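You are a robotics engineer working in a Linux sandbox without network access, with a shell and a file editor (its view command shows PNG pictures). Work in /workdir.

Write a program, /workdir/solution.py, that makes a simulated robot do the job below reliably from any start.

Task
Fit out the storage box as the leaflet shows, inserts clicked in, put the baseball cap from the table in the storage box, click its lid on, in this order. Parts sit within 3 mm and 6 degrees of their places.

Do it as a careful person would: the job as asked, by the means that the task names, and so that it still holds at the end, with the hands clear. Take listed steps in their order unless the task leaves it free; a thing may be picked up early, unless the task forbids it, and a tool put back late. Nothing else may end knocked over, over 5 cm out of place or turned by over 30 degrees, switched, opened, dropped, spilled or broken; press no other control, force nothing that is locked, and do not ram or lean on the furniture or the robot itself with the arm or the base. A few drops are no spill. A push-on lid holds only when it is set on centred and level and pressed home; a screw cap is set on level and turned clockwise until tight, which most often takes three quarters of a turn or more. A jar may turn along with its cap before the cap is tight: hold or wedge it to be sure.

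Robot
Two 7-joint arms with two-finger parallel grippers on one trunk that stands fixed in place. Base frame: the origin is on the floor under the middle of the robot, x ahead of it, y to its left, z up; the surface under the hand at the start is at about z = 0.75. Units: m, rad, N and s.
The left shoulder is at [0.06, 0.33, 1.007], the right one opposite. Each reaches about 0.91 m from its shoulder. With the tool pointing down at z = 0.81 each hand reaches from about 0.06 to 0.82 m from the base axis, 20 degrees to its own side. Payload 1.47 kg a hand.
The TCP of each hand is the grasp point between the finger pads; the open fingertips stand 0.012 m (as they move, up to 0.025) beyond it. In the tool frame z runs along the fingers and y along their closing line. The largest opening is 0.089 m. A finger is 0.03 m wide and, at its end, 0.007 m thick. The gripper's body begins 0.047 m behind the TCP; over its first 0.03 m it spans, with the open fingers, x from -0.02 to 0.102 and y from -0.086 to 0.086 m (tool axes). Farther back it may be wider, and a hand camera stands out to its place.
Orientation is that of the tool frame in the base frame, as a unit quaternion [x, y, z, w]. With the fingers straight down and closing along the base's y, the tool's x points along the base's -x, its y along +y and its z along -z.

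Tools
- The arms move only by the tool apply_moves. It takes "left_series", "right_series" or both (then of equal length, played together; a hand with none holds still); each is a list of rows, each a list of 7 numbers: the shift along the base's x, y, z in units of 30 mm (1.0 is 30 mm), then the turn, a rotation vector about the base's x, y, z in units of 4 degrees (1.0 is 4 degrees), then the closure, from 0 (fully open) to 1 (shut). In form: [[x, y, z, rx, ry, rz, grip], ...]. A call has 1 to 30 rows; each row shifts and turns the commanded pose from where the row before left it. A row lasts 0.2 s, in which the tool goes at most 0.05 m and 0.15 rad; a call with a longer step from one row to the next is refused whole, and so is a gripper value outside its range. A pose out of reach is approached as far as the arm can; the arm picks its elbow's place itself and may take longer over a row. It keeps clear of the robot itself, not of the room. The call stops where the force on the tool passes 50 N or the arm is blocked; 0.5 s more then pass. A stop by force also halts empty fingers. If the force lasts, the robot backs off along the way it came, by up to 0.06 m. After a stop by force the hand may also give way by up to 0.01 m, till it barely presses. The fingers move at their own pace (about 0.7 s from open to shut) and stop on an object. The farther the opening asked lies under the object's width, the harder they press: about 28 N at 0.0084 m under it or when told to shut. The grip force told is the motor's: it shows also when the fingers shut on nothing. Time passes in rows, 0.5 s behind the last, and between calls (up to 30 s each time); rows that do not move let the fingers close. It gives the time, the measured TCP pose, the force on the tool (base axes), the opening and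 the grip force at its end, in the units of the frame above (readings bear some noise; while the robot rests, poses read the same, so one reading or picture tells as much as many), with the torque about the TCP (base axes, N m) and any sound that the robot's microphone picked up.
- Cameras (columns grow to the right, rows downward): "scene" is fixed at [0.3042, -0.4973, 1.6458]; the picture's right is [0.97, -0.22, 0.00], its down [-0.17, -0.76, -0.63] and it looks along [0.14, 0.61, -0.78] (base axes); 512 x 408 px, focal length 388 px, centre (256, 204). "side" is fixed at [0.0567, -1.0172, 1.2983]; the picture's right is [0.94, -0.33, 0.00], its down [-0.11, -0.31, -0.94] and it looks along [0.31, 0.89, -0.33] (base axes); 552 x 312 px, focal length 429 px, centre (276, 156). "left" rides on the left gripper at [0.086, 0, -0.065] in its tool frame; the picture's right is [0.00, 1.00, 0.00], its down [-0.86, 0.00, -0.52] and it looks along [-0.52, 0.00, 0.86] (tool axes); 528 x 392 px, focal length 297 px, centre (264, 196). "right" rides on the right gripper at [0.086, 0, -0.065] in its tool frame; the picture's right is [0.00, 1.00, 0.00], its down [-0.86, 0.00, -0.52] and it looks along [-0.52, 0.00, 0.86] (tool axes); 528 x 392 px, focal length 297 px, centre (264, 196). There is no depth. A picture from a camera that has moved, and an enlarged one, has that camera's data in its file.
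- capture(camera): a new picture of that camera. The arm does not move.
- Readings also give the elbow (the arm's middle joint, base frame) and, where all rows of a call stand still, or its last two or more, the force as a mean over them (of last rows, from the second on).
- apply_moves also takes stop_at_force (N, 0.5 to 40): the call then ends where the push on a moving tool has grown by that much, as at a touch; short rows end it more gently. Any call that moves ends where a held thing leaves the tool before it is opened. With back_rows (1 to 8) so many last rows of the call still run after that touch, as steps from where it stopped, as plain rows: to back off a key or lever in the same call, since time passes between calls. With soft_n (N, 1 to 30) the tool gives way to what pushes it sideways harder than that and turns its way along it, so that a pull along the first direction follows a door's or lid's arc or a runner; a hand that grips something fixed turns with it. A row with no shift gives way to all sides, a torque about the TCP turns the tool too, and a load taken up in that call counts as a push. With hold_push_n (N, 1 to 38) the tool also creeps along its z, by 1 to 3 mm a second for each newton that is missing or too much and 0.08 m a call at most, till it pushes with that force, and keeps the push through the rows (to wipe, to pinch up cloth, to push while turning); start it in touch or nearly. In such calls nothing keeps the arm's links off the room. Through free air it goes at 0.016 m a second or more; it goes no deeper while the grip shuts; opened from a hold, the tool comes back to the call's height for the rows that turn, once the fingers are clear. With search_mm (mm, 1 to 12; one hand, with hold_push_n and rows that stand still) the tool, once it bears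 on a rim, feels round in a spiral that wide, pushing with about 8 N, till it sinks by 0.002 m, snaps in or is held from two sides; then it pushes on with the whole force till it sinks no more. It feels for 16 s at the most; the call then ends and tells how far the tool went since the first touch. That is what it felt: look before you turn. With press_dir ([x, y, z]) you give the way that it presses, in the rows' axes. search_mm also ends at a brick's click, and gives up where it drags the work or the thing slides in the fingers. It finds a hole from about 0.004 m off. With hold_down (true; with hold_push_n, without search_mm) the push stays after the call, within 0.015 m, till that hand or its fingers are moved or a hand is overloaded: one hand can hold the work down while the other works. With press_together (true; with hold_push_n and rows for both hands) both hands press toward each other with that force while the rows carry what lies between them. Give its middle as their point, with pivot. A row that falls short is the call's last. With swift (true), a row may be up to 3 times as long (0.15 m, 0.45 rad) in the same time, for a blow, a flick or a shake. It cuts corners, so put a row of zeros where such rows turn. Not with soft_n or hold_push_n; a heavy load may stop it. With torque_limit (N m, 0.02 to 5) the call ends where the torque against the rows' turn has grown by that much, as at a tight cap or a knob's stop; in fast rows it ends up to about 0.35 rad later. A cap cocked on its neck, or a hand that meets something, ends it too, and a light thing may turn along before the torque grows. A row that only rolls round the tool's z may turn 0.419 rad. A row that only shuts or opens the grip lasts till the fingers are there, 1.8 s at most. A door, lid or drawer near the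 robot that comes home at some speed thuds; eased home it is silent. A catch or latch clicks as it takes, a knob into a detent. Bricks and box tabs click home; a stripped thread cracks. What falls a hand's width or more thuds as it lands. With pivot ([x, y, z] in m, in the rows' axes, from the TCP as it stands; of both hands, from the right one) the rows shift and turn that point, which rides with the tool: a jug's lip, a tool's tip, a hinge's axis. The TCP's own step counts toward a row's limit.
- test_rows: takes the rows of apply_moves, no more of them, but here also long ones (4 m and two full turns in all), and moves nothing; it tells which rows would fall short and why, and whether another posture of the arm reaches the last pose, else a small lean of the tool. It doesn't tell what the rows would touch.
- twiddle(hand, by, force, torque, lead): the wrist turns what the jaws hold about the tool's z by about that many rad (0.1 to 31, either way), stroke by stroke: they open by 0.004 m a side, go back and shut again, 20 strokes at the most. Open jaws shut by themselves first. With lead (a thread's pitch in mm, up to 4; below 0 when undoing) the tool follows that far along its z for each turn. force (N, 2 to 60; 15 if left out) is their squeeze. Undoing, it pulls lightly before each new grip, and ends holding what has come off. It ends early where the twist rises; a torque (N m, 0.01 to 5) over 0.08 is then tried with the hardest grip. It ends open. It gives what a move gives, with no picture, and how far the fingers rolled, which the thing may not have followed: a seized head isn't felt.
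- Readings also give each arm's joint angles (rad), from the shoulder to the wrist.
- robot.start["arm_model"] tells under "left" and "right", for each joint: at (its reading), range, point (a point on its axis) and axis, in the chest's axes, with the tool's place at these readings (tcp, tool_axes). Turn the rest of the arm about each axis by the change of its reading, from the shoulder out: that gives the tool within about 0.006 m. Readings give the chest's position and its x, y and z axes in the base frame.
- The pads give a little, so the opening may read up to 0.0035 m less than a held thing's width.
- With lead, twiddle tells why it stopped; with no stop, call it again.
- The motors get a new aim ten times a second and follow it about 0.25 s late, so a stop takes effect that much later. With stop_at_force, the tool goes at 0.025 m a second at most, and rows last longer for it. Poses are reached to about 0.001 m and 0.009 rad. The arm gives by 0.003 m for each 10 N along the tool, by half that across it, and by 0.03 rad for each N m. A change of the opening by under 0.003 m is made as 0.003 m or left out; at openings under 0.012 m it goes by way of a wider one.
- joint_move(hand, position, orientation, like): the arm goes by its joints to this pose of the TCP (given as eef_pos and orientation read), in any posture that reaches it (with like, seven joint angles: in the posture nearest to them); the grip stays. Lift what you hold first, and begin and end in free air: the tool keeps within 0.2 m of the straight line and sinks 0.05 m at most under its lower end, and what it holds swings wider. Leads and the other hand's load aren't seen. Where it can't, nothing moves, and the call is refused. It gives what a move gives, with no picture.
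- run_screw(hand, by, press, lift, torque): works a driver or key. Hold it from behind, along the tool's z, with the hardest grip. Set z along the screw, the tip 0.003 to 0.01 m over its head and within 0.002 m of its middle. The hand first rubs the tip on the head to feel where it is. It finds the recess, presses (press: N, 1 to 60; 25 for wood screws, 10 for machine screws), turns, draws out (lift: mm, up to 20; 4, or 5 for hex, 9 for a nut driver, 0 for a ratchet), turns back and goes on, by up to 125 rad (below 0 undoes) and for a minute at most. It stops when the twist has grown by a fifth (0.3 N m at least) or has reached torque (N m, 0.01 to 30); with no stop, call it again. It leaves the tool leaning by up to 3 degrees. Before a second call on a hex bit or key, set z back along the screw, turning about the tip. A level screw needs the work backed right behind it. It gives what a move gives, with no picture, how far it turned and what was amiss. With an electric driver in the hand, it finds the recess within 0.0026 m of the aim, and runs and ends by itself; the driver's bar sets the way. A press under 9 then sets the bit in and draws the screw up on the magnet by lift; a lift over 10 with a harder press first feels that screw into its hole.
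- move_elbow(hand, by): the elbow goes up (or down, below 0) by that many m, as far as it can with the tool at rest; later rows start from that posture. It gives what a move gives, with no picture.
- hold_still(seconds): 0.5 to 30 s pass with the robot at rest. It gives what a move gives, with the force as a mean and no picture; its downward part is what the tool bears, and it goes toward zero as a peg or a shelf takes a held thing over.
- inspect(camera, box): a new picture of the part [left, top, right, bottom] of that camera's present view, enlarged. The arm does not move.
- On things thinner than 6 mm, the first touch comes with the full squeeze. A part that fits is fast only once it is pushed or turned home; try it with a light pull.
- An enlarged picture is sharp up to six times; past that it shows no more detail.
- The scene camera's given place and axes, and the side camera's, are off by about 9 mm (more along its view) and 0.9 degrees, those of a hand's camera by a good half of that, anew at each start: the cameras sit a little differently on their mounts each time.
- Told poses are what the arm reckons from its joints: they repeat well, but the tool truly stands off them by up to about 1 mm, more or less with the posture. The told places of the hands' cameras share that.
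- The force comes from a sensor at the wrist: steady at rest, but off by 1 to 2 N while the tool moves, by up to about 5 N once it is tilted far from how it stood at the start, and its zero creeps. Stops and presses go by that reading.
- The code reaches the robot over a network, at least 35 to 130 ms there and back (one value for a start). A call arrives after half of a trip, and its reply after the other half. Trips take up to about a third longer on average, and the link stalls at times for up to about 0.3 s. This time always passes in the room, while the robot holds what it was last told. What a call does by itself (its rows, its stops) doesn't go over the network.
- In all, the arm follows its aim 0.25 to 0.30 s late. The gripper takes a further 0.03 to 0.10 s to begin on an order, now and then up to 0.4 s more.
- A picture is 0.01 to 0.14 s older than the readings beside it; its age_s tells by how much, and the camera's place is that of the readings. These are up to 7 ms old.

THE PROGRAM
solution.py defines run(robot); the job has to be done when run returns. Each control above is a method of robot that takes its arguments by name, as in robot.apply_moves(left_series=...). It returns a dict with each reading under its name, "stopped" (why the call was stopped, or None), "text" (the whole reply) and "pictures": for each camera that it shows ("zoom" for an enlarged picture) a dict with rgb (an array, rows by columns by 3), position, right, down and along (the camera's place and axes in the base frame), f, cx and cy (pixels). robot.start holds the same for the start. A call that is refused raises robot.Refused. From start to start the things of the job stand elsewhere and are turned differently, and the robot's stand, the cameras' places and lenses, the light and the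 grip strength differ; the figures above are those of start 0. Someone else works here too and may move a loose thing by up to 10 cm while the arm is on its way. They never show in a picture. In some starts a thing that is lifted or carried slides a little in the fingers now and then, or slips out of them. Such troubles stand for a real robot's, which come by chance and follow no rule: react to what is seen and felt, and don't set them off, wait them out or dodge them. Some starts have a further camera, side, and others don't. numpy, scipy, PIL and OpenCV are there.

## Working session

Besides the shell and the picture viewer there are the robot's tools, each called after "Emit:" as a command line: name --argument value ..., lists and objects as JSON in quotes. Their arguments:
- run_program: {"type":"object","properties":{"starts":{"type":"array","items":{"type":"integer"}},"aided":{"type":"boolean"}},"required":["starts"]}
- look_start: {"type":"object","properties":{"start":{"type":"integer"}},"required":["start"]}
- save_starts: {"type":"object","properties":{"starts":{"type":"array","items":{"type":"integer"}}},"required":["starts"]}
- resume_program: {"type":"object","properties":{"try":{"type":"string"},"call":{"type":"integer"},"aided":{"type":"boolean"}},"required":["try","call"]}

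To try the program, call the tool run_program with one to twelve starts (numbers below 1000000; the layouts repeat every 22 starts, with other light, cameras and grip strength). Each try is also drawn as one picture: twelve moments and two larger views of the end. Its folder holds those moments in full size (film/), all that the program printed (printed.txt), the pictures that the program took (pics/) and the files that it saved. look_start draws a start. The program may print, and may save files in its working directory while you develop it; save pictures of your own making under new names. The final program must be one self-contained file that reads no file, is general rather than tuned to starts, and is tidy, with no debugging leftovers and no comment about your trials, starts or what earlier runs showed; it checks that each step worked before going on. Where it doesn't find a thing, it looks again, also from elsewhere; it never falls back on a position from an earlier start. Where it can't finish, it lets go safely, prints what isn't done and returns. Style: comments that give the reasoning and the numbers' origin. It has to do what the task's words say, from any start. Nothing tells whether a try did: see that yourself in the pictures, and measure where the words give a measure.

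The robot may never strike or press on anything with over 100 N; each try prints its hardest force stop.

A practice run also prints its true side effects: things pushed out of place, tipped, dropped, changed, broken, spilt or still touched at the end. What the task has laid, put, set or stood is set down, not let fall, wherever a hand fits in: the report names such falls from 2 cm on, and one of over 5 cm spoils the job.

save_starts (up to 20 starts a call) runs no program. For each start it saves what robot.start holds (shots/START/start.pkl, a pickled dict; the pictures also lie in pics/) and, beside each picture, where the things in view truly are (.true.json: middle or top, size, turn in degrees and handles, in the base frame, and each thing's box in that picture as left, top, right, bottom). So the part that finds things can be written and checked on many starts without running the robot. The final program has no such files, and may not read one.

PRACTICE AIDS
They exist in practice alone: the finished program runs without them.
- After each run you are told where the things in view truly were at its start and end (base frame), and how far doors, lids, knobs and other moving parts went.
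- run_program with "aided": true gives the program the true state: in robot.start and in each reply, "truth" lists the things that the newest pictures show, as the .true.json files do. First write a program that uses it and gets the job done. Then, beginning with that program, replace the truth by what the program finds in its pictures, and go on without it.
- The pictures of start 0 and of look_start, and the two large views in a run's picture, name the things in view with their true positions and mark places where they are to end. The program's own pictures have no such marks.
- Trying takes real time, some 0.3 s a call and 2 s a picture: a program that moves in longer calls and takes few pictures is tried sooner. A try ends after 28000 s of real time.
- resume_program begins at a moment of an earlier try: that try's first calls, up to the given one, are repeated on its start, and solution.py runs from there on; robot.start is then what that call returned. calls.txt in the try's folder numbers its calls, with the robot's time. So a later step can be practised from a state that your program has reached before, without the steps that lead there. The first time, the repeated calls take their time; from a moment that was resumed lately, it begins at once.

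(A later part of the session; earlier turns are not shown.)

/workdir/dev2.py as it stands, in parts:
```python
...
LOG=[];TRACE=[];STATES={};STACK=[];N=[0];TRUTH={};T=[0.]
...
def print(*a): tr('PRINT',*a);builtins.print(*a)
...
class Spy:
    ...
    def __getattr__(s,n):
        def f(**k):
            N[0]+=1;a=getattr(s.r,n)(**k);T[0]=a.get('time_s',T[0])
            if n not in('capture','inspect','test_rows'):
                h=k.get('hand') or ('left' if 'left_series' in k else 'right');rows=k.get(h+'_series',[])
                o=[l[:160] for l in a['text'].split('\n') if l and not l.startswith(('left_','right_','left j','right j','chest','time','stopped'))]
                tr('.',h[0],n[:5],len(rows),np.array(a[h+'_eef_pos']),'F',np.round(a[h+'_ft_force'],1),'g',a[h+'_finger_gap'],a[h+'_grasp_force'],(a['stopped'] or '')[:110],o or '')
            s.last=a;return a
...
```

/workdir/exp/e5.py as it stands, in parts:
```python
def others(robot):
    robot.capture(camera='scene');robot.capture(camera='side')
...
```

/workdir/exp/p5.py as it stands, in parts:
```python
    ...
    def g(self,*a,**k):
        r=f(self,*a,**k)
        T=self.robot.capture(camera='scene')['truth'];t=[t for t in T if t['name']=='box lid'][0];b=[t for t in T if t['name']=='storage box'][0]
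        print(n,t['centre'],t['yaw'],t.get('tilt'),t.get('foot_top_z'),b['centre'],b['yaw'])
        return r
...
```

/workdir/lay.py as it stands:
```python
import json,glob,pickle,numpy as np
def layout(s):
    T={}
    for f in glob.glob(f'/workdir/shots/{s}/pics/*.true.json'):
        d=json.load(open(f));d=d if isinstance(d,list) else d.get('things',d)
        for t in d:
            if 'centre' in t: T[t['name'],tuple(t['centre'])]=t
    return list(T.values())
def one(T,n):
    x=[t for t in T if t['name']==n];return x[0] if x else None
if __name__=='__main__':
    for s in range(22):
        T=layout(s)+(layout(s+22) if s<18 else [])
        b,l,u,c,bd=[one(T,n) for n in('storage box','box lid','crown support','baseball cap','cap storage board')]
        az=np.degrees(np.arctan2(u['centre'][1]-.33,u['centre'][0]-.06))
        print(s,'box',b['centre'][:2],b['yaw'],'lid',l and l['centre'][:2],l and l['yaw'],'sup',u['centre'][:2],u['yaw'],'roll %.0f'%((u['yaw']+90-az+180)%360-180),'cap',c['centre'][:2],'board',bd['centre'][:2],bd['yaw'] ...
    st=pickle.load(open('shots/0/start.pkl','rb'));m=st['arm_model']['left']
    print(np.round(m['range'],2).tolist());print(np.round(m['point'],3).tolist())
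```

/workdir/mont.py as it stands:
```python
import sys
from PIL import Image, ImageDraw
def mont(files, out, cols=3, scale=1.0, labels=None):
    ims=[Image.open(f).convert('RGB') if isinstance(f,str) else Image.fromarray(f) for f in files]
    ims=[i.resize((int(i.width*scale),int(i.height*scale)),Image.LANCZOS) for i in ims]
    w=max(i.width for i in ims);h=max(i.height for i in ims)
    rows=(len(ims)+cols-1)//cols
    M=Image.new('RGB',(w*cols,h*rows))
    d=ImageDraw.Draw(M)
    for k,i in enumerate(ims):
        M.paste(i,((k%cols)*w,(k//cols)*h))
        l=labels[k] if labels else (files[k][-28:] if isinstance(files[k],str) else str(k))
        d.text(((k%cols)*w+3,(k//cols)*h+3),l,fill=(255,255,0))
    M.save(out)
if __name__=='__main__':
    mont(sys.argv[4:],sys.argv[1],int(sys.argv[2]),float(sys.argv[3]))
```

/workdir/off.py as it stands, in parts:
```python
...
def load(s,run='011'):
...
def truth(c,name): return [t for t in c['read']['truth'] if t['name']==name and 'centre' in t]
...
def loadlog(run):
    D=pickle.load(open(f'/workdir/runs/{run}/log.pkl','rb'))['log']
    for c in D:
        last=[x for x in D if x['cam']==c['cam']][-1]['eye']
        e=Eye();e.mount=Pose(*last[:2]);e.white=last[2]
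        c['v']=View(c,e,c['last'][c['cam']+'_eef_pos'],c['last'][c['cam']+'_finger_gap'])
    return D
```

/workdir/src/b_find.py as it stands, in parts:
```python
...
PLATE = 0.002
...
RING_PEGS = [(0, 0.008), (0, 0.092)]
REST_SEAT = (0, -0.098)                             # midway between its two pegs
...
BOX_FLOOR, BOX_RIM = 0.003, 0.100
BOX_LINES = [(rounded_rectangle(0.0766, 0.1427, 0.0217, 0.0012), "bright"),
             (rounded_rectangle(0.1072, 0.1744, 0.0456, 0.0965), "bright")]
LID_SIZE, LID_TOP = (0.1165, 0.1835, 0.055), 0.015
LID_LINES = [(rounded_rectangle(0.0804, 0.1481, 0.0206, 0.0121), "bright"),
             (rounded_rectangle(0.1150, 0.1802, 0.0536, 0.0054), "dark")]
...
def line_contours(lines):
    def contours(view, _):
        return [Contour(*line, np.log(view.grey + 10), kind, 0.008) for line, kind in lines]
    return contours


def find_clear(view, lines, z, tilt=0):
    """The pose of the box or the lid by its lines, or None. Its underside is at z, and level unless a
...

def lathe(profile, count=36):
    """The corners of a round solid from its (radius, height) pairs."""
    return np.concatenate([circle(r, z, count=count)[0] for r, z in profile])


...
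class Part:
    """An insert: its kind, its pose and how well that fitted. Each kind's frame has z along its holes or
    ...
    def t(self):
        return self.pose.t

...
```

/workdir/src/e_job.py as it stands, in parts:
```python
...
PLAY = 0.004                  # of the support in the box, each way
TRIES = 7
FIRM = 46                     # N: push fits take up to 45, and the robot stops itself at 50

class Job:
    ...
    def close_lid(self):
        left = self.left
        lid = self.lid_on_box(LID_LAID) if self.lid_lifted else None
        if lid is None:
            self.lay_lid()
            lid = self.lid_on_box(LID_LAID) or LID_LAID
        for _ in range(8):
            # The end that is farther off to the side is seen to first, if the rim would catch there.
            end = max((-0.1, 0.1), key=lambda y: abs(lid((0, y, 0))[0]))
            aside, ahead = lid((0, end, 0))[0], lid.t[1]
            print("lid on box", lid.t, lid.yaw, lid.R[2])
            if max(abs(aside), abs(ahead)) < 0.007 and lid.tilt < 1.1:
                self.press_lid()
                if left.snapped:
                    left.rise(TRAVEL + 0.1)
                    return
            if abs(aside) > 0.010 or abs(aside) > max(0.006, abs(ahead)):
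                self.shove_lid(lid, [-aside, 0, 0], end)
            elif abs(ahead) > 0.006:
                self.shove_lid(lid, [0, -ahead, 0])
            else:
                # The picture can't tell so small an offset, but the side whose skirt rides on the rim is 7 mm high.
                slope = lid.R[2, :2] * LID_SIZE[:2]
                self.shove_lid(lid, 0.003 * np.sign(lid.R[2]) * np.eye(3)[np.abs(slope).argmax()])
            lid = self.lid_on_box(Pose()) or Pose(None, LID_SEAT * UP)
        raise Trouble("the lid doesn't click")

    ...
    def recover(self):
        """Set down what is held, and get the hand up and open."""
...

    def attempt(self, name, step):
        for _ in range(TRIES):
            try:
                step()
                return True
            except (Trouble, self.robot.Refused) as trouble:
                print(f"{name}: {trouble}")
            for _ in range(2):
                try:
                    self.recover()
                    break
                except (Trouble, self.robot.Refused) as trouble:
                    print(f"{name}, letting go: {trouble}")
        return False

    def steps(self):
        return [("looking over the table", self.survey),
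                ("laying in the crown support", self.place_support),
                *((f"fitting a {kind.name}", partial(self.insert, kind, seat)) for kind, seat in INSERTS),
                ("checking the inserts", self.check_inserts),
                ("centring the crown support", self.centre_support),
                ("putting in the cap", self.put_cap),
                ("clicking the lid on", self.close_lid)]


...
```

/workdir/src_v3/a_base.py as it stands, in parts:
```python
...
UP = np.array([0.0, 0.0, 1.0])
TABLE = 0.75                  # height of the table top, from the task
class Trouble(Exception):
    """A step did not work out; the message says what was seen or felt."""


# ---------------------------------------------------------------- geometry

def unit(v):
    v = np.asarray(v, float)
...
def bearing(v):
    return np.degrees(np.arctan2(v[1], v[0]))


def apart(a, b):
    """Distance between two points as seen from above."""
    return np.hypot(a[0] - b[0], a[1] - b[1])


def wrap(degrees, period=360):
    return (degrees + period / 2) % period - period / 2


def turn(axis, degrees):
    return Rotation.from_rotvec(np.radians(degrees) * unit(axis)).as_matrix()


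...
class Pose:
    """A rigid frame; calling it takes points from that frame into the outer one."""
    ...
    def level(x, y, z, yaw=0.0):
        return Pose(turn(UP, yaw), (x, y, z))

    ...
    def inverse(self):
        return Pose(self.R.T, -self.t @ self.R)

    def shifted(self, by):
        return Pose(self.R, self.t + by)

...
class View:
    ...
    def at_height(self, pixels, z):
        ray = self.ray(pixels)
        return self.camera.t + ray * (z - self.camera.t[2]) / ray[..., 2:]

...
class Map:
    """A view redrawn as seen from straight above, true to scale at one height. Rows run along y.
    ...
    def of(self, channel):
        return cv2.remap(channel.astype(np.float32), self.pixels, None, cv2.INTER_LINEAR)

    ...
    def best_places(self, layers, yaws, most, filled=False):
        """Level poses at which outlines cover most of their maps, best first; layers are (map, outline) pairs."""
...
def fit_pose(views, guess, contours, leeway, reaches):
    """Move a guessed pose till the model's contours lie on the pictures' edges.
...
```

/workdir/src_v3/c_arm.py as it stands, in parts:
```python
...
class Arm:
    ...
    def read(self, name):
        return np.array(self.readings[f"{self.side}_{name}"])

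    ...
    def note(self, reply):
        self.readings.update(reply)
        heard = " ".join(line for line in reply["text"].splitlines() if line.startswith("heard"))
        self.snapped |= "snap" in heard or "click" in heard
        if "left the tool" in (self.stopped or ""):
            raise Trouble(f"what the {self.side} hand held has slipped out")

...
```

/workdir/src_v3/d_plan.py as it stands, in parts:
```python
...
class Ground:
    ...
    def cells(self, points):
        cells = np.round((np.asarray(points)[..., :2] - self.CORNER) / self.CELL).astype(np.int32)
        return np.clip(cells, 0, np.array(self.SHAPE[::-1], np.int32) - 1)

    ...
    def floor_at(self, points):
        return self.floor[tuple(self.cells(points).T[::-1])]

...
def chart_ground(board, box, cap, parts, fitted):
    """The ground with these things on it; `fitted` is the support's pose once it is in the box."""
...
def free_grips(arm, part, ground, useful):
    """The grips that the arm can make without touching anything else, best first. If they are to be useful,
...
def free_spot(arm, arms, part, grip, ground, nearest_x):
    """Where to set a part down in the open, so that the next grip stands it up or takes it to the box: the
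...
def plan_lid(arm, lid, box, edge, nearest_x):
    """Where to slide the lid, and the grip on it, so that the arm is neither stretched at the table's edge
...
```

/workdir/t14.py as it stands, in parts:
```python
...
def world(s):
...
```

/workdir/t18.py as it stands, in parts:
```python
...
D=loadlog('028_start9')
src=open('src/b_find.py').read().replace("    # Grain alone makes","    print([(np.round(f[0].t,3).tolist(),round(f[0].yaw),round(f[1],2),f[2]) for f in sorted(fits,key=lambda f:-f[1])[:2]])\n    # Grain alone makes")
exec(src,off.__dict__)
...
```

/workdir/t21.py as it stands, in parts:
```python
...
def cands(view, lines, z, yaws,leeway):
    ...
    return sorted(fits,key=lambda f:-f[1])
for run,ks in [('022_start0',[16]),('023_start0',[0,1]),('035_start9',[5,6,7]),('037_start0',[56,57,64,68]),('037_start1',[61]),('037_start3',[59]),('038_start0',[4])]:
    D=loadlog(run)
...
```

```bash
cd /workdir
python3 - <<'E'
s=open('t21.py').read()
s=s[:s.index("for run,ks in")]+'''
for run,ks in [('039_start0',[4,5,6,7]),('035_start9',[5])]:
    D=loadlog(run)
    for k in ks:
        c=D[k];l=truth(c,'box lid')[0];b=truth(c,'storage box');v=c['v']
        F=cands(v,LID_LINES,.846,range(0,180,2),[.004,.004,.002,2,2,1.5])
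        G=[fit_pose([v],Pose.level(*l['centre'][:2],.846,l['yaw']),line_contours(LID_LINES),[.004,.004,.002,2,2,1.5],(5,3,2,2))]
        print(run,k,np.subtract(l['centre'],b[0]['centre'])*1e3,l.get('tilt'),' | '.join('%s y%.1f t%.1f s%.2f n%d'%((p((0,0,.0075))-l['centre'])*1e3,wrap(p.yaw-l['yaw'],180),p.tilt,s,n) for p,s,n in G+F[:2]))
'''
open('t22.py','w').write(s)
E
python3 t22.py
cat > t23.py <<'E'
import sys;sys.argv=sys.argv[:1]
exec(open('t14.py').read().split("if __name__")[0])
for s in range(22):
    board,box,cap,sup,parts,l=world(s)
    if l is None: l=one(layout(s+22),'box lid')
    lid=Pose.level(*l['centre'][:2],TABLE,wrap(l['yaw']+90,180)-90);out=[]
    edge=round((l['centre'][1]+.085)/.05)*.05
    for dx in (0,-.01,.01):
      try:
        pl,gr=plan_lid(L,lid,box.shifted([dx,dx,0]),edge,min(lid.t[0], board.t[0] - 0.1 + LID_SIZE[1]));out.append('%s a%.0f'%((pl.t-lid.t)[:2],90-bearing(gr.R[:,2])))
      except Trouble: out.append('lid FAIL')
    print(s,box.t[:2],lid.t[:2],round(lid.yaw),edge,out,flush=True)
E
python3 t23.py
```

```text
039_start0 4 [-68.   0.  53.] 2 [-0.26  1.15 -1.62] y0.0 t2.0 s0.76 n245 | [-0.25  1.15 -1.62] y0.0 t2.0 s0.76 n245 | [-24.84   0.34  -4.51] y-0.3 t0.9 s0.58 n172
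039_start0 5 [-68.   0.  53.] 2 [-0.1   1.48 -1.6 ] y0.0 t1.8 s0.83 n249 | [ 78.35 -22.44  -0.3 ] y-0.6 t3.8 s0.46 n137 | [ 89.2  -23.    -3.29] y-0.7 t0.8 s0.44 n128
039_start0 6 [ 1.  0. 51.] 0 [-0.85  1.67 -0.83] y0.1 t0.3 s0.79 n255 | [-0.85  1.67 -0.83] y0.1 t0.3 s0.79 n255 | [ -0.88 -22.06  -0.05] y-0.2 t0.8 s0.50 n152
039_start0 7 [ 1.  0. 51.] 0 [-0.87  2.28 -1.03] y-0.0 t0.3 s0.86 n260 | [ -0.53 -23.4   -1.  ] y-0.5 t1.2 s0.53 n166 | [-19.   -22.39   2.29] y-0.6 t5.2 s0.43 n137
035_start9 5 [-48.  34.  55.] 5 [ 0.14  0.5  -1.28] y-0.2 t5.2 s0.81 n213 | [ 47.21 -38.04  -8.63] y-0.9 t0.7 s0.48 n154 | [ 29.41 -31.39  -0.23] y-0.9 t1.6 s0.46 n144
0 [0.652 0.4  ] [0.598 0.713] -92 0.8 ['[0.    0.039] a20', '[0.    0.039] a20', '[0.    0.039] a20']
1 [0.663 0.208] [0.6  0.52] -90 0.6000000000000001 ['[0.    0.029] a55', '[0.    0.029] a55', '[0.   0.03] a50']
2 [0.609 0.341] [0.565 0.657] -94 0.75 ['[0.    0.038] a30', '[0.    0.038] a30', '[0.    0.038] a30']
3 [0.613 0.358] [0.55 0.67] -90 0.75 ['[0.    0.033] a35', '[0.    0.033] a35', '[0.    0.033] a35']
4 [0.649 0.307] [0.588 0.619] -90 0.7000000000000001 ['[0.    0.033] a40', '[0.    0.033] a40', '[0.    0.033] a40']
5 [0.62  0.198] [0.573 0.513] -93 0.6000000000000001 ['[0.    0.028] a55', '[0.    0.028] a55', '[0.   0.03] a50']
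6 [0.575 0.2  ] [0.515 0.513] -91 0.6000000000000001 ['[0.    0.032] a60', '[0.    0.031] a65', '[0.    0.032] a60']
7 [0.619 0.294] [0.556 0.606] -90 0.7000000000000001 ['[-0.007  0.045] a45', '[-0.007  0.045] a45', '[0.    0.046] a40']
8 [0.653 0.207] [0.595 0.52 ] -91 0.6000000000000001 ['[0.    0.027] a50', '[0.    0.026] a55', '[0.    0.027] a50']
9 [0.457 0.298] [0.405 0.613] -92 0.7000000000000001 ['[0.    0.034] a40', '[0.    0.034] a40', '[0.    0.034] a40']
10 [0.559 0.252] [0.503 0.565] -91 0.65 ['[0.    0.031] a55', '[0.    0.031] a55', '[0.    0.032] a50']
11 [0.649 0.302] [0.597 0.616] -92 0.7000000000000001 ['[0.    0.031] a40', '[0.    0.031] a40', '[0.    0.032] a35']
12 [0.563 0.208] [0.5  0.52] -90 0.6000000000000001 ['[0.    0.026] a65', '[0.    0.026] a65', '[0.    0.028] a60']
13 [0.613 0.258] [0.55 0.57] -90 0.65 ['[0.   0.03] a50', '[0.   0.03] a50', '[0.   0.03] a50']
14 [0.593 0.257] [0.532 0.569] -90 0.65 ['[0.    0.031] a50', '[0.   0.03] a55', '[0.    0.031] a50']
15 [0.613 0.308] [0.55 0.62] -90 0.7000000000000001 ['[0.    0.032] a40', '[-0.022  0.031] a45', '[0.    0.032] a40']
16 [0.619 0.403] [0.538 0.71 ] -87 0.8 ['[0.    0.054] a25', '[0.    0.052] a30', '[0.    0.054] a25']
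17 [0.604 0.359] [0.541 0.671] -90 0.75 ['[0.    0.032] a35', '[0.    0.032] a35', '[0.    0.032] a35']
18 [0.625 0.391] [0.568 0.704] -91 0.8 ['[0.   0.05] a25', '[0.   0.05] a25', '[0.   0.05] a25']
19 [0.663 0.258] [0.6  0.57] -90 0.65 ['[0.    0.031] a45', '[0.   0.03] a50', '[0.    0.031] a45']
20 [0.55  0.397] [0.491 0.71 ] -91 0.8 ['[0.    0.044] a25', '[0.    0.044] a25', '[0.    0.044] a25']
21 [0.663 0.408] [0.6  0.72] -90 0.8 ['[0.    0.036] a25', '[0.    0.036] a25', '[0.    0.036] a25']
```

```bash
cd /workdir; cat > t24.py <<'E'
from off import *
def layers_of(view,lines,z,blur):
    log = np.log(view.grey + 10)
    fine, coarse = cv2.GaussianBlur(log, (0, 0), 0.9), cv2.GaussianBlur(log, (0, 0), 2.5)
    step = np.hypot(cv2.Sobel(coarse, -1, 1, 0), cv2.Sobel(coarse, -1, 0, 1)) / 8 > 0.02
    ridges = np.clip(fine - coarse, -0.012, 0.012) * view.free * (1 - cv2.dilate(step.astype(np.uint8), np.ones((5, 5))))
    layers = []
    for (points, _), kind in lines:
        r=ridges if kind == "bright" else -ridges
        if blur==1: r=cv2.dilate(r,np.ones((3,3)))
        if blur==2: r=np.maximum(r,0)
        if blur==3: r=cv2.dilate(np.maximum(r-.002,0),np.ones((2,2)))
        if blur==4: r=np.abs(r)
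        chart = Map(view, z + points[0, 2], 0.002)
        layers.append((chart.of(r), points))
    return chart,layers
tot={}
for run in ['022_start0','023_start0','025_start1','025_start2','025_start5','025_start9','028_start9','035_start9','037_start0','037_start1','037_start2','037_start3','038_start0','039_start0']:
    D=loadlog(run);seen=set()
    for k,c in enumerate(D):
        v=c['v']
        if c['cam']!='left' or v.camera.R[2,2]>-.8 or v.camera.t[2]<1.05: continue
        for name,lines in(('box lid',LID_LINES),('storage box',BOX_LINES)):
            l=truth(c,name)
            if not l or 'yaw' not in l[0]: continue
            l=l[0];on=name=='box lid' and l['centre'][2]>.8
            if name=='storage box' and ('place_supp' in c['tag'] and 'locate_box' not in c['tag'] or 'survey' not in c['tag']): continue
            z=.846 if on else .75
            if apart(v.at_height(v.centre,z),l['centre'])>.12 or (name,tuple(l['centre'])) in seen and not run.startswith('039'): continue
            seen.add((name,tuple(l['centre'])))
            out=[]
            for blur,st,nl in ((0,2,2),(0,1,2),(0,1,1),(1,2,2),(1,2,1),(2,1,2),(2,1,1),(4,1,2)):
                chart,L=layers_of(v,lines,z,blur)
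                G=chart.best_places(L[:nl],np.arange(76,106,st),10)
                r=next((i for i,g in enumerate(G) if apart(g.t,l['centre'])<.008),-1);out.append(r)
            print(run,k,name,'on' if on else '',l.get('tilt'),out,flush=True)
E
python3 t24.py
```

```text
022_start0 16 box lid on 0 [9, 1, 0, 0, 0, 0, 0, 0]
023_start0 0 box lid on 0 [4, 1, 1, 0, 0, 0, 0, 0]
023_start0 1 box lid on 0 [-1, 7, 1, 2, 0, 0, 1, 1]
025_start1 4 storage box  0 [0, 0, 0, 0, 0, 0, 0, 0]
025_start2 3 storage box  0 [0, 0, 0, 0, 0, 0, 0, 0]
025_start5 3 storage box  0 [0, 0, 0, 0, 0, 0, 0, 0]
025_start9 4 storage box  0 [0, 0, 0, 0, 0, 0, 0, 0]
028_start9 21 box lid  0 [0, 0, 0, 0, 0, 0, 0, 0]
028_start9 23 box lid  0 [0, 0, 0, 0, 0, 0, 0, 0]
028_start9 26 box lid  5 [2, 0, 1, 0, 0, 0, 0, 0]
035_start9 1 box lid  0 [0, 0, 0, 0, 0, 0, 0, 0]
035_start9 3 box lid  0 [0, 0, 0, 0, 0, 0, 0, 0]
035_start9 5 box lid on 5 [-1, -1, -1, -1, -1, 8, -1, 5]
035_start9 6 box lid on 4 [-1, 0, 4, 0, 3, 0, 2, 0]
037_start0 4 storage box  0 [0, 0, 0, 0, 0, 0, 0, 0]
037_start0 52 box lid  0 [0, 0, 0, 0, 2, 0, 0, 0]
037_start0 54 box lid  0 [0, 0, 0, 0, 0, 0, 0, 0]
037_start0 56 box lid on 3 [9, 1, 1, 0, 1, 0, 0, 0]
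037_start0 57 box lid on 2 [1, 2, 1, 0, 0, 0, 0, 0]
037_start0 64 box lid on 1 [0, 0, 0, 0, 0, 0, 0, 0]
037_start0 66 box lid on 1 [0, 0, 0, 0, 0, 0, 0, 0]
037_start0 68 box lid on 1 [0, 0, 0, 0, 0, 0, 0, 0]
037_start1 4 storage box  0 [0, 0, 0, 0, 0, 0, 0, 0]
037_start1 56 box lid  0 [0, 0, 0, 0, 0, 0, 0, 0]
037_start1 59 box lid  0 [0, 0, 0, 0, 0, 0, 0, 0]
037_start1 61 box lid on 0 [1, 1, 0, 0, 0, 0, 0, 0]
037_start2 3 storage box  0 [0, 0, 0, 0, 0, 0, 0, 0]
037_start3 3 storage box  0 [0, 0, 0, 0, 0, 0, 0, 0]
037_start3 55 box lid  0 [0, 0, 0, 0, 0, 0, 0, 0]
037_start3 57 box lid  0 [0, 0, 0, 0, 0, 0, 0, 0]
037_start3 59 box lid on 0 [8, 3, 0, 0, 0, 0, 0, 0]
038_start0 0 box lid  0 [0, 0, 0, 0, 4, 0, 0, 0]
038_start0 2 box lid  0 [0, 0, 0, 0, 0, 0, 0, 0]
038_start0 4 box lid on 2 [2, 2, 1, 7, 3, 2, 1, 3]
039_start0 0 box lid  0 [0, 0, 0, 0, 6, 0, 0, 0]
039_start0 1 box lid  0 [0, 0, 0, 0, 9, 0, 0, 0]
039_start0 2 box lid  0 [0, 0, 0, 0, 0, 0, 0, 0]
039_start0 3 box lid  0 [0, 0, 0, 0, 0, 0, 0, 0]
039_start0 4 box lid on 2 [-1, 4, 2, 2, 4, 0, 2, 0]
039_start0 5 box lid on 2 [4, 0, 9, 7, -1, 0, -1, 0]
039_start0 6 box lid on 0 [9, 7, 0, 0, 2, 0, 0, 0]
039_start0 7 box lid on 0 [5, 0, 0, -1, -1, 3, 3, 0]
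```

```bash
cd /workdir; python3 - <<'E'
p='src/b_find.py';s=open(p).read()
old=s[s.index("    ridges = np.clip(fine - coarse"):s.index("def lathe(")]
new='''    ridges = np.minimum(np.abs(fine - coarse), 0.012) * view.free * (1 - cv2.dilate(step.astype(np.uint8), np.ones((5, 5))))
    charts = [Map(view, z + points[0, 2], 0.002) for (points, _), _ in lines]
    layers = [(chart.of(ridges), points) for chart, ((points, _), _) in zip(charts, lines)]
    # To save time, the turns that point away from the robot are tried before the others.
    for yaws in (range(75, 106), range(106, 255)):
        fits = [fit_pose([view], Pose.level(*guess.t[:2], z, guess.yaw), line_contours(lines),
                         [0.004, 0.004, 0.002, tilt, tilt, 1.5], (5, 3, 2, 2) if tilt else (3, 2, 2))
                for guess in charts[0].best_places(layers, yaws, 8)]
        # Grain alone makes a third of the points agree, the other clear thing or one of two lines up to 0.58.
        fits = [fit for fit in fits if fit[1] > 0.62 and fit[2] > 140]
        if fits:
            pose = max(fits, key=lambda fit: fit[1])[0]
            # Both are the same either way round: their y is taken as the end that points away from the robot.
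            pose = pose * Pose.level(0, 0, 0, 180 * (pose.R[0, 1] < 0))
            return pose if tilt else Pose.level(*pose.t[:2], z, pose.yaw)
    return None


'''
s=s.replace(old,new);open(p,'w').write(s)
s=open('t24.py').read()
a=s.index("            out=[]")
s=s[:a]+'''            t=time.time();p=find_clear(v,lines,z,2 if on else 0)
            e=None if p is None else np.r_[(p.t-l['centre'])[:2]*1e3,wrap(p.yaw-l['yaw'],180),p.tilt]
            if on or e is None or np.abs(e).max()>1.5: print(run,k,name,'on' if on else '',l.get('tilt'),e,'%.1fs'%(time.time()-t),flush=True)
'''
open('t25.py','w').write(s)
E
python3 t25.py; cat t9.py | head -30; ls runs | head -70 | tr '\n' ' '
```

```text
022_start0 16 box lid on 0 [-0.53  1.65 -0.17  0.28] 0.8s
023_start0 0 box lid on 0 [0.08 2.21 0.71 0.1 ] 0.9s
023_start0 1 box lid on 0 [-0.35  1.99  0.7   0.21] 1.0s
025_start2 3 storage box  0 [-0.55  2.09  0.4   0.  ] 0.8s
025_start5 3 storage box  0 [-1.29  1.84 -0.07  0.  ] 0.8s
025_start9 4 storage box  0 [-2.19  1.02 -0.12  0.  ] 0.5s
028_start9 26 box lid  5 [ 1.38 -3.18 -0.41  0.  ] 0.5s
035_start9 5 box lid on 5 [ 0.37 -0.15 -0.21  5.24] 0.7s
035_start9 6 box lid on 4 [-0.29 -0.01 -0.3   3.95] 0.8s
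037_start0 4 storage box  0 [-0.45  2.13  0.47  0.  ] 0.5s
037_start0 52 box lid  0 [-0.95  2.43  0.78  0.  ] 0.5s
037_start0 54 box lid  0 [-0.69  2.19  0.51  0.  ] 0.5s
037_start0 56 box lid on 3 [-0.33  2.19  0.22  2.18] 0.6s
037_start0 57 box lid on 2 [0.13 1.73 0.16 2.57] 0.7s
037_start0 64 box lid on 1 [0.33 1.82 0.11 1.44] 0.8s
037_start0 66 box lid on 1 [-1.02  1.89  0.22  0.93] 1.1s
037_start0 68 box lid on 1 [-0.33  2.15  0.1   1.39] 1.1s
037_start1 61 box lid on 0 [-0.02 -0.03  0.26  0.06] 0.9s
037_start2 3 storage box  0 [-0.53  2.26  0.41  0.  ] 0.7s
037_start3 59 box lid on 0 [1.08 0.68 0.03 0.14] 0.7s
038_start0 0 box lid  0 [-0.88  2.59  0.79  0.  ] 0.8s
038_start0 2 box lid  0 [-0.84  2.01  0.13  0.  ] 0.8s
038_start0 4 box lid on 2 [-0.02  1.4   0.4   1.91] 0.8s
039_start0 0 box lid  0 [-1.01  2.4   0.79  0.  ] 0.8s
039_start0 1 box lid  0 [-0.99  2.34  0.78  0.  ] 0.5s
039_start0 2 box lid  0 [-0.11  1.73 -0.22  0.  ] 0.6s
039_start0 3 box lid  0 [-0.12  1.73 -0.24  0.  ] 0.8s
039_start0 4 box lid on 2 [0.04 1.13 0.03 2.02] 0.8s
039_start0 5 box lid on 2 [0.17 1.44 0.05 1.82] 0.8s
039_start0 6 box lid on 0 [-0.83  1.67  0.07  0.29] 0.9s
039_start0 7 box lid on 0 [-0.85  2.27 -0.05  0.29] 0.6s
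from off import *
for run,SS in(('011',S),('007',(11,12,13,15,19))):
  for s in SS:
    D=load(s,run);out=[]
    for c in D['log']:
        if c['f']>400 or c['cam']!='left': continue
        t=truth(c,'box lid')
        if not t: continue
        v=c['v'];ce=np.array(t[0]['centre']);d=np.linalg.norm(v.camera.t[:2]-ce[:2])
        if d>.12: continue
        l=find_clear(v,LID_LINES,TABLE)
        e=find_table_edge(v,Pose(None,ce))
        out.append((None if l is None else ((l.t-ce)[:2]*1000).round(1).tolist()+[round(l.yaw-t[0]['yaw'],1)],e and round(e,4)))
    print(s,out)
003_start0 004_start0 005_start0 006_start0 007_start11 007_start12 007_start13 007_start15 007_start19 008_start0 009_start11 010_start11 011_start0 011_start1 011_start10 011_start14 011_start2 011_start3 011_start4 011_start5 011_start6 011_start7 011_start9 012_start0 013_start0 014_start0 015_start0 016_start0 017_start0 018_start0 019_start0 020_start0 021_start0 022_start0 023_start0 024_start1 025_start1 025_start2 025_start5 025_start9 026_start2 027_start2 028_start9 029_start9 030_start9 031_start9 032_start9 033_start9 034_start9 035_start9 036_start9 037_start0 037_start1 037_start2 037_start3 038_start0 039_start0 
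```

```bash
cd /workdir; cat > t26.py <<'E'
import sys;A=sys.argv[1:];sys.argv=sys.argv[:1]
exec(open('t14.py').read().split("if __name__")[0])
import cv2
rng=np.random.default_rng(int(A[0]));res=[]
def place(kind,box,sup,g,inside):
    for _ in range(999):
        if inside: x,y=rng.uniform(-.09,.09),rng.uniform(-.16,.16)
        else: x,y=rng.uniform(-.17,.19),rng.uniform(-.25,.12)
        P=box*Pose.level(x,y,0,rng.uniform(0,360))
        z=TABLE+BOX_FLOOR+PLATE if inside else float(g.floor_at(P.t)) 
        if not inside and z>TABLE+.0081: z=TABLE
        lying=kind is Capsule and rng.random()<.85
        p=Part(kind,Pose(P.R@turn([1,0,0],90*lying),(*P.t[:2],z+(.01 if lying else kind.middle))))
        c=box.inverse()(p.corners);q=np.abs(c[:,:2])-[.055,.122]
        d=np.linalg.norm(np.maximum(q,0),axis=1)+np.minimum(q.max(1),0)   # distance from the core
        if inside:
            pts=np.concatenate([p.pose(s*kind.corners) for s in(1,.75,.5,.25,0)])
            if d.max()>.037 or (g.top[tuple(g.cells(pts).T[::-1])]>z+.001)[np.tile(d,5)<.03].any(): continue
        else:
            if d.min()<.042 or d.min()>.10 or np.ptp(np.r_[g.floor_at(p.corners)[d>.06],z])>.001 or (g.top[tuple(g.cells(p.corners).T[::-1])]>z+.001)[d>.06].any(): continue
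        return p,(x,y)
for n in range(int(A[1])):
    s=rng.integers(22);board,box,cap,sup,parts,l=world(s);fit=box.shifted(BOX_FLOOR*UP)
    kind=[Rest,Ring,Ring,Capsule,Capsule][n%5];inside=n%2==0
    done={Rest:[],Ring:[(Rest,REST_SEAT)],Capsule:[(Rest,REST_SEAT)]+[(Ring,p) for p in RING_PEGS]}[kind]
    seated=[Part(k,fit*Pose.level(*q,PLATE+k.middle)) for k,q in done]
    others=[p for p in parts if p.kind is Capsule or p.kind is Ring and kind is Rest][:1 if kind is Capsule else 9]
    g=chart_ground(board,box,cap,others+seated,fit)
    r=place(kind,box,fit,g,inside)
    if r is None: continue
    p,xy=r;ok=''
    if any(gr.seats for gr in free_grips(L,p,g,True)): ok='seat'
    else:
        for arm in(L,R):
            G=list(islice(free_grips(arm,p,g,False),4))
            if G: ok='nospot'
            if any(free_spot(arm,[L,R],p,gr,g,board.t[0]-.06) for gr in G[:2]): ok='aside';break
    res.append((kind.__name__,inside,xy,ok,s,p.lying,wrap(bearing(p.pose.R[:,2] if p.lying else p.pose.R[:,0])-box.yaw,180)))
pickle.dump(res,open(f'v/mc{A[0]}.pkl','wb'))
E
(timeout 500 python3 t26.py 1 150 & timeout 500 python3 t26.py 2 150; wait); cat > t27.py <<'E'
import pickle,collections,numpy as np
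R=sum((pickle.load(open(f'v/mc{k}.pkl','rb')) for k in(1,2)),[])
print(sorted(collections.Counter((r[0],r[1],r[3]) for r in R).items()))
for r in sorted(R,key=lambda r:r[:2]):
    if r[3] in('','nospot'): print(r[0],'in' if r[1] else 'out',np.round(np.array(r[2])*1e3),r[3],'L',r[4],r[5],round(r[6]))
E
python3 t27.py
```

```text
[(('Capsule', False, ''), 20), (('Capsule', False, 'aside'), 32), (('Capsule', False, 'seat'), 8), (('Capsule', True, ''), 37), (('Capsule', True, 'aside'), 20), (('Capsule', True, 'seat'), 3), (('Rest', False, ''), 14), (('Rest', False, 'aside'), 11), (('Rest', False, 'seat'), 5), (('Rest', True, ''), 20), (('Rest', True, 'aside'), 8), (('Rest', True, 'seat'), 2), (('Ring', False, ''), 13), (('Ring', False, 'aside'), 27), (('Ring', False, 'seat'), 20), (('Ring', True, ''), 17), (('Ring', True, 'aside'), 23), (('Ring', True, 'seat'), 20)]
Capsule out [128.  78.]  L 4 True -32
Capsule out [119.  79.]  L 12 False -34
Capsule out [-119.  -30.]  L 13 True 25
Capsule out [-129.  -41.]  L 18 True 67
Capsule out [157.  88.]  L 7 True 8
Capsule out [166.  86.]  L 12 True 36
Capsule out [ -60. -185.]  L 10 True 78
Capsule out [-122. -137.]  L 11 True 57
Capsule out [-108.  -32.]  L 11 True -88
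Capsule out [139.   6.]  L 7 True 66
Capsule out [125. 109.]  L 10 True -61
Capsule out [-113.  106.]  L 20 True 84
Capsule out [137.   2.]  L 2 True 5
Capsule out [  53. -202.]  L 9 True -23
Capsule out [  71. -190.]  L 14 True -20
Capsule out [127. -72.]  L 15 False -5
Capsule out [161. -33.]  L 11 True -25
Capsule out [ -45. -189.]  L 5 True -13
Capsule out [-122.   74.]  L 15 True -30
Capsule out [-112.  -80.]  L 6 False -46
Capsule in [-25. 122.]  L 15 True -15
Capsule in [ 71. -73.]  L 3 True 85
Capsule in [  15. -137.]  L 12 True -46
Capsule in [-30.  25.]  L 12 True 90
Capsule in [ 56. -22.]  L 4 True 6
Capsule in [25. -5.]  L 13 True 71
Capsule in [-77.  74.]  L 20 True -69
Capsule in [ 27. 142.]  L 0 True 33
Capsule in [ 58. 123.]  L 16 True -59
Capsule in [ 49. 126.]  L 2 True 28
Capsule in [ 52. 137.]  L 15 False 58
Capsule in [-72.  -6.]  L 9 True -70
Capsule in [-63.  40.]  L 15 True -82
Capsule in [ 72. 108.]  L 10 True 27
Capsule in [-33. -61.]  L 6 True 81
Capsule in [ -38. -126.]  L 1 False 1
Capsule in [-34. 120.]  L 8 True -17
Capsule in [  27. -130.]  L 11 True -20
Capsule in [69. 35.]  L 5 True 66
Capsule in [-64. -14.]  L 10 True 58
Capsule in [ 24. -23.]  L 10 True -54
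Capsule in [ 56. -71.]  L 16 True -30
Capsule in [-37. -12.]  L 2 True 66
Capsule in [-66.  59.]  L 10 True 40
Capsule in [-31. 133.]  L 14 True -8
Capsule in [-62. -64.]  L 7 True -89
Capsule in [  74. -109.]  L 1 True 5
Capsule in [ 47. -58.]  L 3 True -84
Capsule in [ 19. -25.]  L 5 True -55
Capsule in [-66. 117.]  L 19 True -50
Capsule in [74. 47.]  L 1 True -69
Capsule in [ 49. 143.]  L 11 True 34
Capsule in [ -27. -144.]  L 3 True -10
Capsule in [ 47. 116.]  L 8 True -3
Capsule in [  66. -137.]  L 5 True -24
Capsule in [76. 98.]  L 1 True 85
Capsule in [-72.   2.]  L 10 True -69
Rest out [  10. -221.]  L 16 False -4
Rest out [148.  95.]  L 13 False 56
Rest out [-166.   83.]  L 18 False 12
Rest out [-127. -205.]  L 9 False -61
Rest out [-160.  -57.]  L 4 False -88
Rest out [-151.  -81.]  L 3 False 89
Rest out [-138.   51.]  L 14 False 78
Rest out [160. 104.]  L 6 False -86
Rest out [ -78. -189.]  L 15 False -37
Rest out [ -55. -179.]  L 20 False -5
Rest out [-142.  -28.]  L 4 False 71
Rest out [154. -29.]  L 14 False -22
Rest out [  -1. -200.]  L 9 False -13
Rest out [-127.   83.]  L 21 False 78
Rest in [ -19. -116.]  L 3 False 20
Rest in [ 50. -82.]  L 12 False -74
Rest in [-42. -98.]  L 10 False -48
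Rest in [ 19. 121.]  L 4 False 6
Rest in [ 50. -26.]  L 5 False -75
Rest in [-71. -57.]  L 20 False -86
Rest in [-45. -59.]  L 9 False 67
Rest in [-53. -42.]  L 12 False -71
Rest in [ -29. -132.]  L 7 False -5
Rest in [-24. -82.]  L 8 False 20
Rest in [ -16. -121.]  L 18 False -17
Rest in [-52. -78.]  L 13 False -85
Rest in [ -30. -115.]  L 9 False 20
Rest in [69. 74.]  L 5 False -86
Rest in [ 14. 137.]  L 2 False -4
Rest in [-58. -77.]  L 4 False 70
Rest in [   9. -132.]  L 20 False -11
Rest in [  47. -101.]  L 15 False 85
Rest in [-29. 129.]  L 12 False 13
Rest in [ 55. -32.]  L 15 False 71
Ring out [125.   3.]  L 11 False -77
Ring out [-116.  107.]  L 4 False -35
Ring out [-121.  -98.]  L 9 False 7
Ring out [145. 113.]  L 4 False 41
Ring out [126.  28.]  L 9 False -21
Ring out [  10. -185.]  L 3 False -7
Ring out [ -38. -197.]  L 9 False -19
Ring out [118. -57.]  L 3 False -49
Ring out [  29. -184.]  L 8 False -80
Ring out [  15. -209.]  L 9 False 79
Ring out [-121.    5.]  L 6 False -70
Ring out [140.  90.]  L 19 False -57
Ring out [130. -65.]  L 17 False 67
Ring in [-24. 122.]  L 8 False 57
Ring in [-60. 138.]  L 7 False -72
Ring in [-17. 113.]  L 7 False 54
Ring in [ 50. -60.]  L 8 False -45
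Ring in [-70. 106.]  L 19 False -14
Ring in [  71. -128.]  L 20 False -69
Ring in [-33. 127.]  L 15 False -56
Ring in [  71. -131.]  L 10 False -89
Ring in [-32. 137.]  L 2 False -29
Ring in [ 30. 129.]  L 10 False -48
Ring in [ 71. 127.]  L 7 False 64
Ring in [71. 86.]  L 21 False 8
Ring in [-67. 133.]  L 10 False 52
Ring in [-68. 127.]  L 8 False 6
Ring in [-19. 116.]  L 7 False 58
Ring in [  53. -140.]  L 6 False 31
Ring in [-72. 100.]  L 18 False -43
```

```bash
cd /workdir; for f in runs/*/trace.txt; do grep -n "left the tool" $f | cut -d: -f1 | while read n; do echo "== $f"; head -$n $f | grep -E '^ *[0-9]+ +[0-9.]+ +(\. |> (pick|carry|set_down|lay_lid|put_cap))' | tail -6 | sed -E 's/ +/ /g; s/F \[[^]]*\]//; s/the thing.*//; s/\(left hand\).*//' | cut -c1-100; done; done 2>&1 | tail -120; for r in 025_start1 025_start2 025_start5 025_start9 028_start9 037_start0 037_start1 037_start2 037_start3; do echo $r picks $(grep -c "> pick" runs/$r/trace.txt) slips $(grep -c "left the tool" runs/$r/trace.txt); done
```

```text
== runs/025_start1/trace.txt
 228 316.3 . r apply 10 [ 0.5423 -0.3188 0.7882]  g 0.0365 0.2 
 229 317.4 . r apply 1 [ 0.5424 -0.3187 0.7882]  g 0.02 23.8 
 230 319.2 . r apply 6 [ 0.5424 -0.3185 0.8235]  g 0.02 23.7 
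 231 321.2 . r apply 7 [ 0.5423 -0.3185 0.9597]  g 0.02 23.8 
 231 321.2 > set_down right P([ 0.4484 -0.0125 0.7866] yaw 39.3 tilt 115.0) 0.0360
 233 322.4 . r apply 21 [ 0.5273 -0.2722 0.9595]  g 0.0105 0.0 stopped in row 4 (right hand): the he
== runs/025_start1/trace.txt
 247 339.9 . r apply 10 [ 0.5871 -0.36 0.7763]  g 0.0455 0.0 
 248 340.9 . r apply 1 [ 0.5871 -0.3601 0.7764]  g 0.03 25.7 
 249 342.7 . r apply 6 [ 0.587 -0.3606 0.8118]  g 0.03 25.8 
 250 344.9 . r apply 8 [ 0.5865 -0.3607 0.9595]  g 0.03 25.7 
 250 344.9 > set_down right P([0.4699 0.0051 0.7846] yaw 39.3 tilt 180.0) 0.0460
 251 346.4 . r joint 0 [ 0.5409 -0.1097 0.9597]  g 0.0195 0.0 stopped (right hand): the held thing l
== runs/025_start2/trace.txt
 121 191.0 . l apply 2 [ 0.5079 -0.2338 0.8214]  g 0.0528 0.2 
 122 193.6 . l apply 10 [ 0.5067 -0.2336 0.7858]  g 0.0528 0.0 
 123 194.7 . l apply 2 [ 0.5076 -0.2348 0.787 ]  g 0.0528 0.0 
 124 195.8 . l apply 2 [ 0.5069 -0.2334 0.786 ]  g 0.0528 0.1 
 125 196.8 . l apply 1 [ 0.507 -0.2338 0.7874]  g 0.0365 23.9 
 126 198.4 . l apply 6 [ 0.5073 -0.233 0.8187]  g 0.0268 0.1 stopped in row 6 
== runs/025_start9/trace.txt
 232 339.0 . l apply 2 [0.4037 0.0039 0.8216]  g 0.0528 0.0 
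 233 341.6 . l apply 10 [0.4039 0.0034 0.7866]  g 0.0528 0.0 
 234 342.6 . l apply 1 [0.4039 0.0034 0.7867]  g 0.036 23.7 
 235 344.4 . l apply 6 [0.4038 0.0037 0.8217]  g 0.036 24.3 
 236 346.4 . l apply 7 [0.4031 0.0038 0.9607]  g 0.036 23.8 
 237 347.8 . l joint 0 [0.5197 0.1867 0.9616]  g 0.0269 0.1 stopped 
== runs/028_start9/trace.txt
 334 483.5 . l apply 2 [0.252 0.7295 0.757 ]  g 0.0448 0.0 
 335 484.5 . l apply 2 [0.2525 0.7307 0.7578]  g 0.0448 0.1 
 336 485.7 . l apply 1 [0.2528 0.7303 0.7587]  g 0.0147 27.8 
 337 492.3 . l apply 30 [0.2527 0.7307 0.9921]  g 0.0104 27.6 
 338 493.3 . l apply 2 [0.2528 0.7305 1.0077]  g 0.0104 27.7 
 339 495.8 . l apply 25 [0.2758 0.5868 1.0071]  g 0.0 23.0 stopped in row 10 
== runs/032_start9/trace.txt
 342 492.1 . l apply 10 [0.4038 0.0014 0.7864]  g 0.0525 0.0 
 343 493.3 . l apply 2 [0.4046 0.002 0.7865]  g 0.0525 0.0 
 344 494.5 . l apply 1 [0.4046 0.0021 0.7865]  g 0.0381 28.4 
 345 496.1 . l apply 5 [0.4051 0.0017 0.817 ]  g 0.0381 27.6 
 345 496.1 > carry left Ring P([-0.0051 -0. 0.0202] yaw -0.0 tilt 155.0) P([0.4552 0.3057 0.8917] ya
 347 498.3 . l apply 12 [0.443 0.2304 0.8975]  g 0.0264 0.0 stopped in row 9 
== runs/036_start9/trace.txt
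 334 487.8 . l apply 2 [0.2495 0.7307 0.758 ]  g 0.0448 0.1 
 335 488.8 . l apply 2 [0.2497 0.7321 0.757 ]  g 0.0448 0.0 
 336 489.8 . l apply 2 [0.2504 0.7315 0.7581]  g 0.0448 0.0 
 337 491.0 . l apply 1 [0.2505 0.7309 0.7586]  g 0.0147 27.6 
 338 497.6 . l apply 30 [0.2495 0.7311 1.0491]  g 0.0112 27.5 
 339 500.1 . l apply 26 [0.2771 0.5951 1.0487]  g 0.0 22.0 stopped in row 10 
== runs/037_start0/trace.txt
 64 101.1 . l apply 3 [ 0.383 -0.2182 0.8228]  g 0.0484 0.1 
 65 103.7 . l apply 10 [ 0.3827 -0.2185 0.788 ]  g 0.0484 0.0 
 66 105.0 . l apply 1 [ 0.3827 -0.2185 0.788 ]  g 0.032 26.6 
 67 106.6 . l apply 5 [ 0.3831 -0.2177 0.8183]  g 0.032 26.0 
 67 106.6 > carry left Rest P([0.001 0. 0.0208] yaw 0.0 tilt 165.0) P([0.5546 0.4069 0.8932] yaw -89
 69 110.0 . l apply 23 [0.4796 0.1308 0.8326]  g 0.0216 0.1 stopped in row 13 
== runs/037_start0/trace.txt
 85 135.2 . l apply 3 [0.4606 0.0466 0.8233]  g 0.048 0.2 
 86 137.9 . l apply 10 [0.4605 0.0482 0.788 ]  g 0.048 0.2 
 87 138.9 . l apply 2 [0.4613 0.0469 0.7879]  g 0.0484 0.1 
 88 140.0 . l apply 2 [0.4602 0.047 0.788 ]  g 0.0484 0.1 
 89 141.0 . l apply 1 [0.4602 0.047 0.788 ]  g 0.032 25.0 
 90 142.8 . l apply 5 [0.4598 0.0468 0.8178]  g 0.0224 0.1 stopped in row 5 
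== runs/037_start0/trace.txt
 266 410.4 . l apply 10 [0.4512 0.0034 0.7978]  g 0.0356 0.0 
 267 411.5 . l apply 2 [0.4509 0.0037 0.7989]  g 0.0356 0.1 
 268 412.6 . l apply 1 [0.4509 0.0037 0.7987]  g 0.02 26.1 
 269 414.2 . l apply 5 [0.4512 0.0039 0.8289]  g 0.02 26.1 
 269 414.2 > carry left Capsule P([-0.0058 -0. 0.0257] yaw -0.0 tilt 155.0) P([0.6125 0.4017 0.9048]
 271 417.1 . l apply 16 [0.573 0.3024 0.911 ]  g 0.0092 0.0 stopped in row 12 
== runs/037_start3/trace.txt
 71 111.4 . l apply 3 [ 0.3974 -0.2643 0.8282]  g 0.0479 0.1 
 72 114.0 . l apply 10 [ 0.3977 -0.2641 0.7935]  g 0.0479 0.0 
 73 115.0 . l apply 1 [ 0.3976 -0.2641 0.7936]  g 0.0337 28.2 
 74 116.6 . l apply 5 [ 0.3973 -0.2642 0.8232]  g 0.0337 27.6 
 74 116.6 > carry left Rest P([-0.0007 0. 0.0271] yaw 0.0 tilt 165.0) P([0.5154 0.3612 0.9009] yaw -
 76 120.1 . l apply 23 [0.4699 0.1211 0.8695]  g 0.0221 0.0 stopped in row 14 
== runs/037_start3/trace.txt
 227 336.5 . l apply 10 [ 0.4715 -0.1131 0.787 ]  g 0.036 0.0 
 228 337.6 . l apply 1 [ 0.4713 -0.1138 0.7875]  g 0.0195 25.4 
 229 339.2 . l apply 5 [ 0.4706 -0.1131 0.8172]  g 0.0109 0.6 
 229 339.2 > set_down left Capsule P([-0.004 0. 0.0236] yaw 0.0 tilt 115.0) P([0.4597 0.0123 0.7866]
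 229 339.2 > carry left Capsule P([-0.004 0. 0.0236] yaw 0.0 tilt 115.0) P([0.4597 0.0123 0.8166] ya
 231 339.7 . l apply 30 [ 0.4707 -0.1132 0.817 ]  g 0.0096 0.0 stopped in row 1 
== runs/037_start3/trace.txt
 358 549.7 . l apply 10 [0.4708 0.0036 0.7978]  g 0.0356 0.0 
 359 550.7 . l apply 2 [0.4705 0.0048 0.7995]  g 0.0356 0.0 
 360 551.7 . l apply 1 [0.4705 0.0048 0.7994]  g 0.0201 26.6 
 361 553.3 . l apply 5 [0.4705 0.005 0.8294]  g 0.0201 26.3 
 361 553.3 > carry left Capsule P([-0.0058 -0. 0.0257] yaw -0.0 tilt 155.0) P([0.6594 0.3599 0.9059]
 363 555.0 . l apply 15 [0.5382 0.1319 0.8484]  g 0.0092 0.1 stopped in row 6 
025_start1 picks 9 slips 2
025_start2 picks 15 slips 1
025_start5 picks 12 slips 0
025_start9 picks 6 slips 1
028_start9 picks 0 slips 1
037_start0 picks 11 slips 3
037_start1 picks 13 slips 0
037_start2 picks 1 slips 0
037_start3 picks 13 slips 3
```

```bash
cd /workdir; python3 - <<'E'
p='src/e_job.py';s=open(p).read()
s=s.replace("if max(abs(aside), abs(ahead)) < 0.007 and lid.tilt < 1.1:","if max(abs(aside), abs(ahead)) < 0.007:")
s=s.replace("TRIES = 7\n","TRIES = 14                    # a step\n")
old=s[s.index("    def attempt("):s.index("    def steps(")]
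new='''    def attempt(self, name, step):
        """Try a step till it works. Slips come by chance; any other trouble ends the tries if it comes thrice running."""
        troubles = []
        for _ in range(TRIES):
            try:
                step()
                return True
            except (Trouble, self.robot.Refused) as trouble:
                print(f"{name}: {trouble}")
                troubles.append(trouble)
            for _ in range(2):
                try:
                    self.recover()
                    break
                except (Trouble, self.robot.Refused) as trouble:
                    print(f"{name}, letting go: {trouble}")
            if [str(t) for t in troubles[-3:] if not isinstance(t, Slip)] == [str(troubles[-1])] * 3:
                break
        return False

'''
s=s.replace(old,new);open(p,'w').write(s)
p='src/a_base.py';s=open(p).read()
s=s.replace('''what was seen or felt."""
''','''what was seen or felt."""


class Slip(Trouble):
    """What a hand held has left it."""
''');open(p,'w').write(s)
p='src/c_arm.py';s=open(p).read()
s=s.replace('raise Trouble(f"what the {self.side} hand held has slipped out")','raise Slip(f"what the {self.side} hand held has slipped out")');open(p,'w').write(s)
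p='dev2.py';s=open(p).read()
s=s.replace("            N[0]+=1;a=","            if T[0]>LIMIT: raise RuntimeError('dev time limit')\n            N[0]+=1;a=").replace("LOG=[];","LIMIT=1500;LOG=[];")
open(p,'w').write(s)
E
python3 build.py dev
```

```text
(no output)
```

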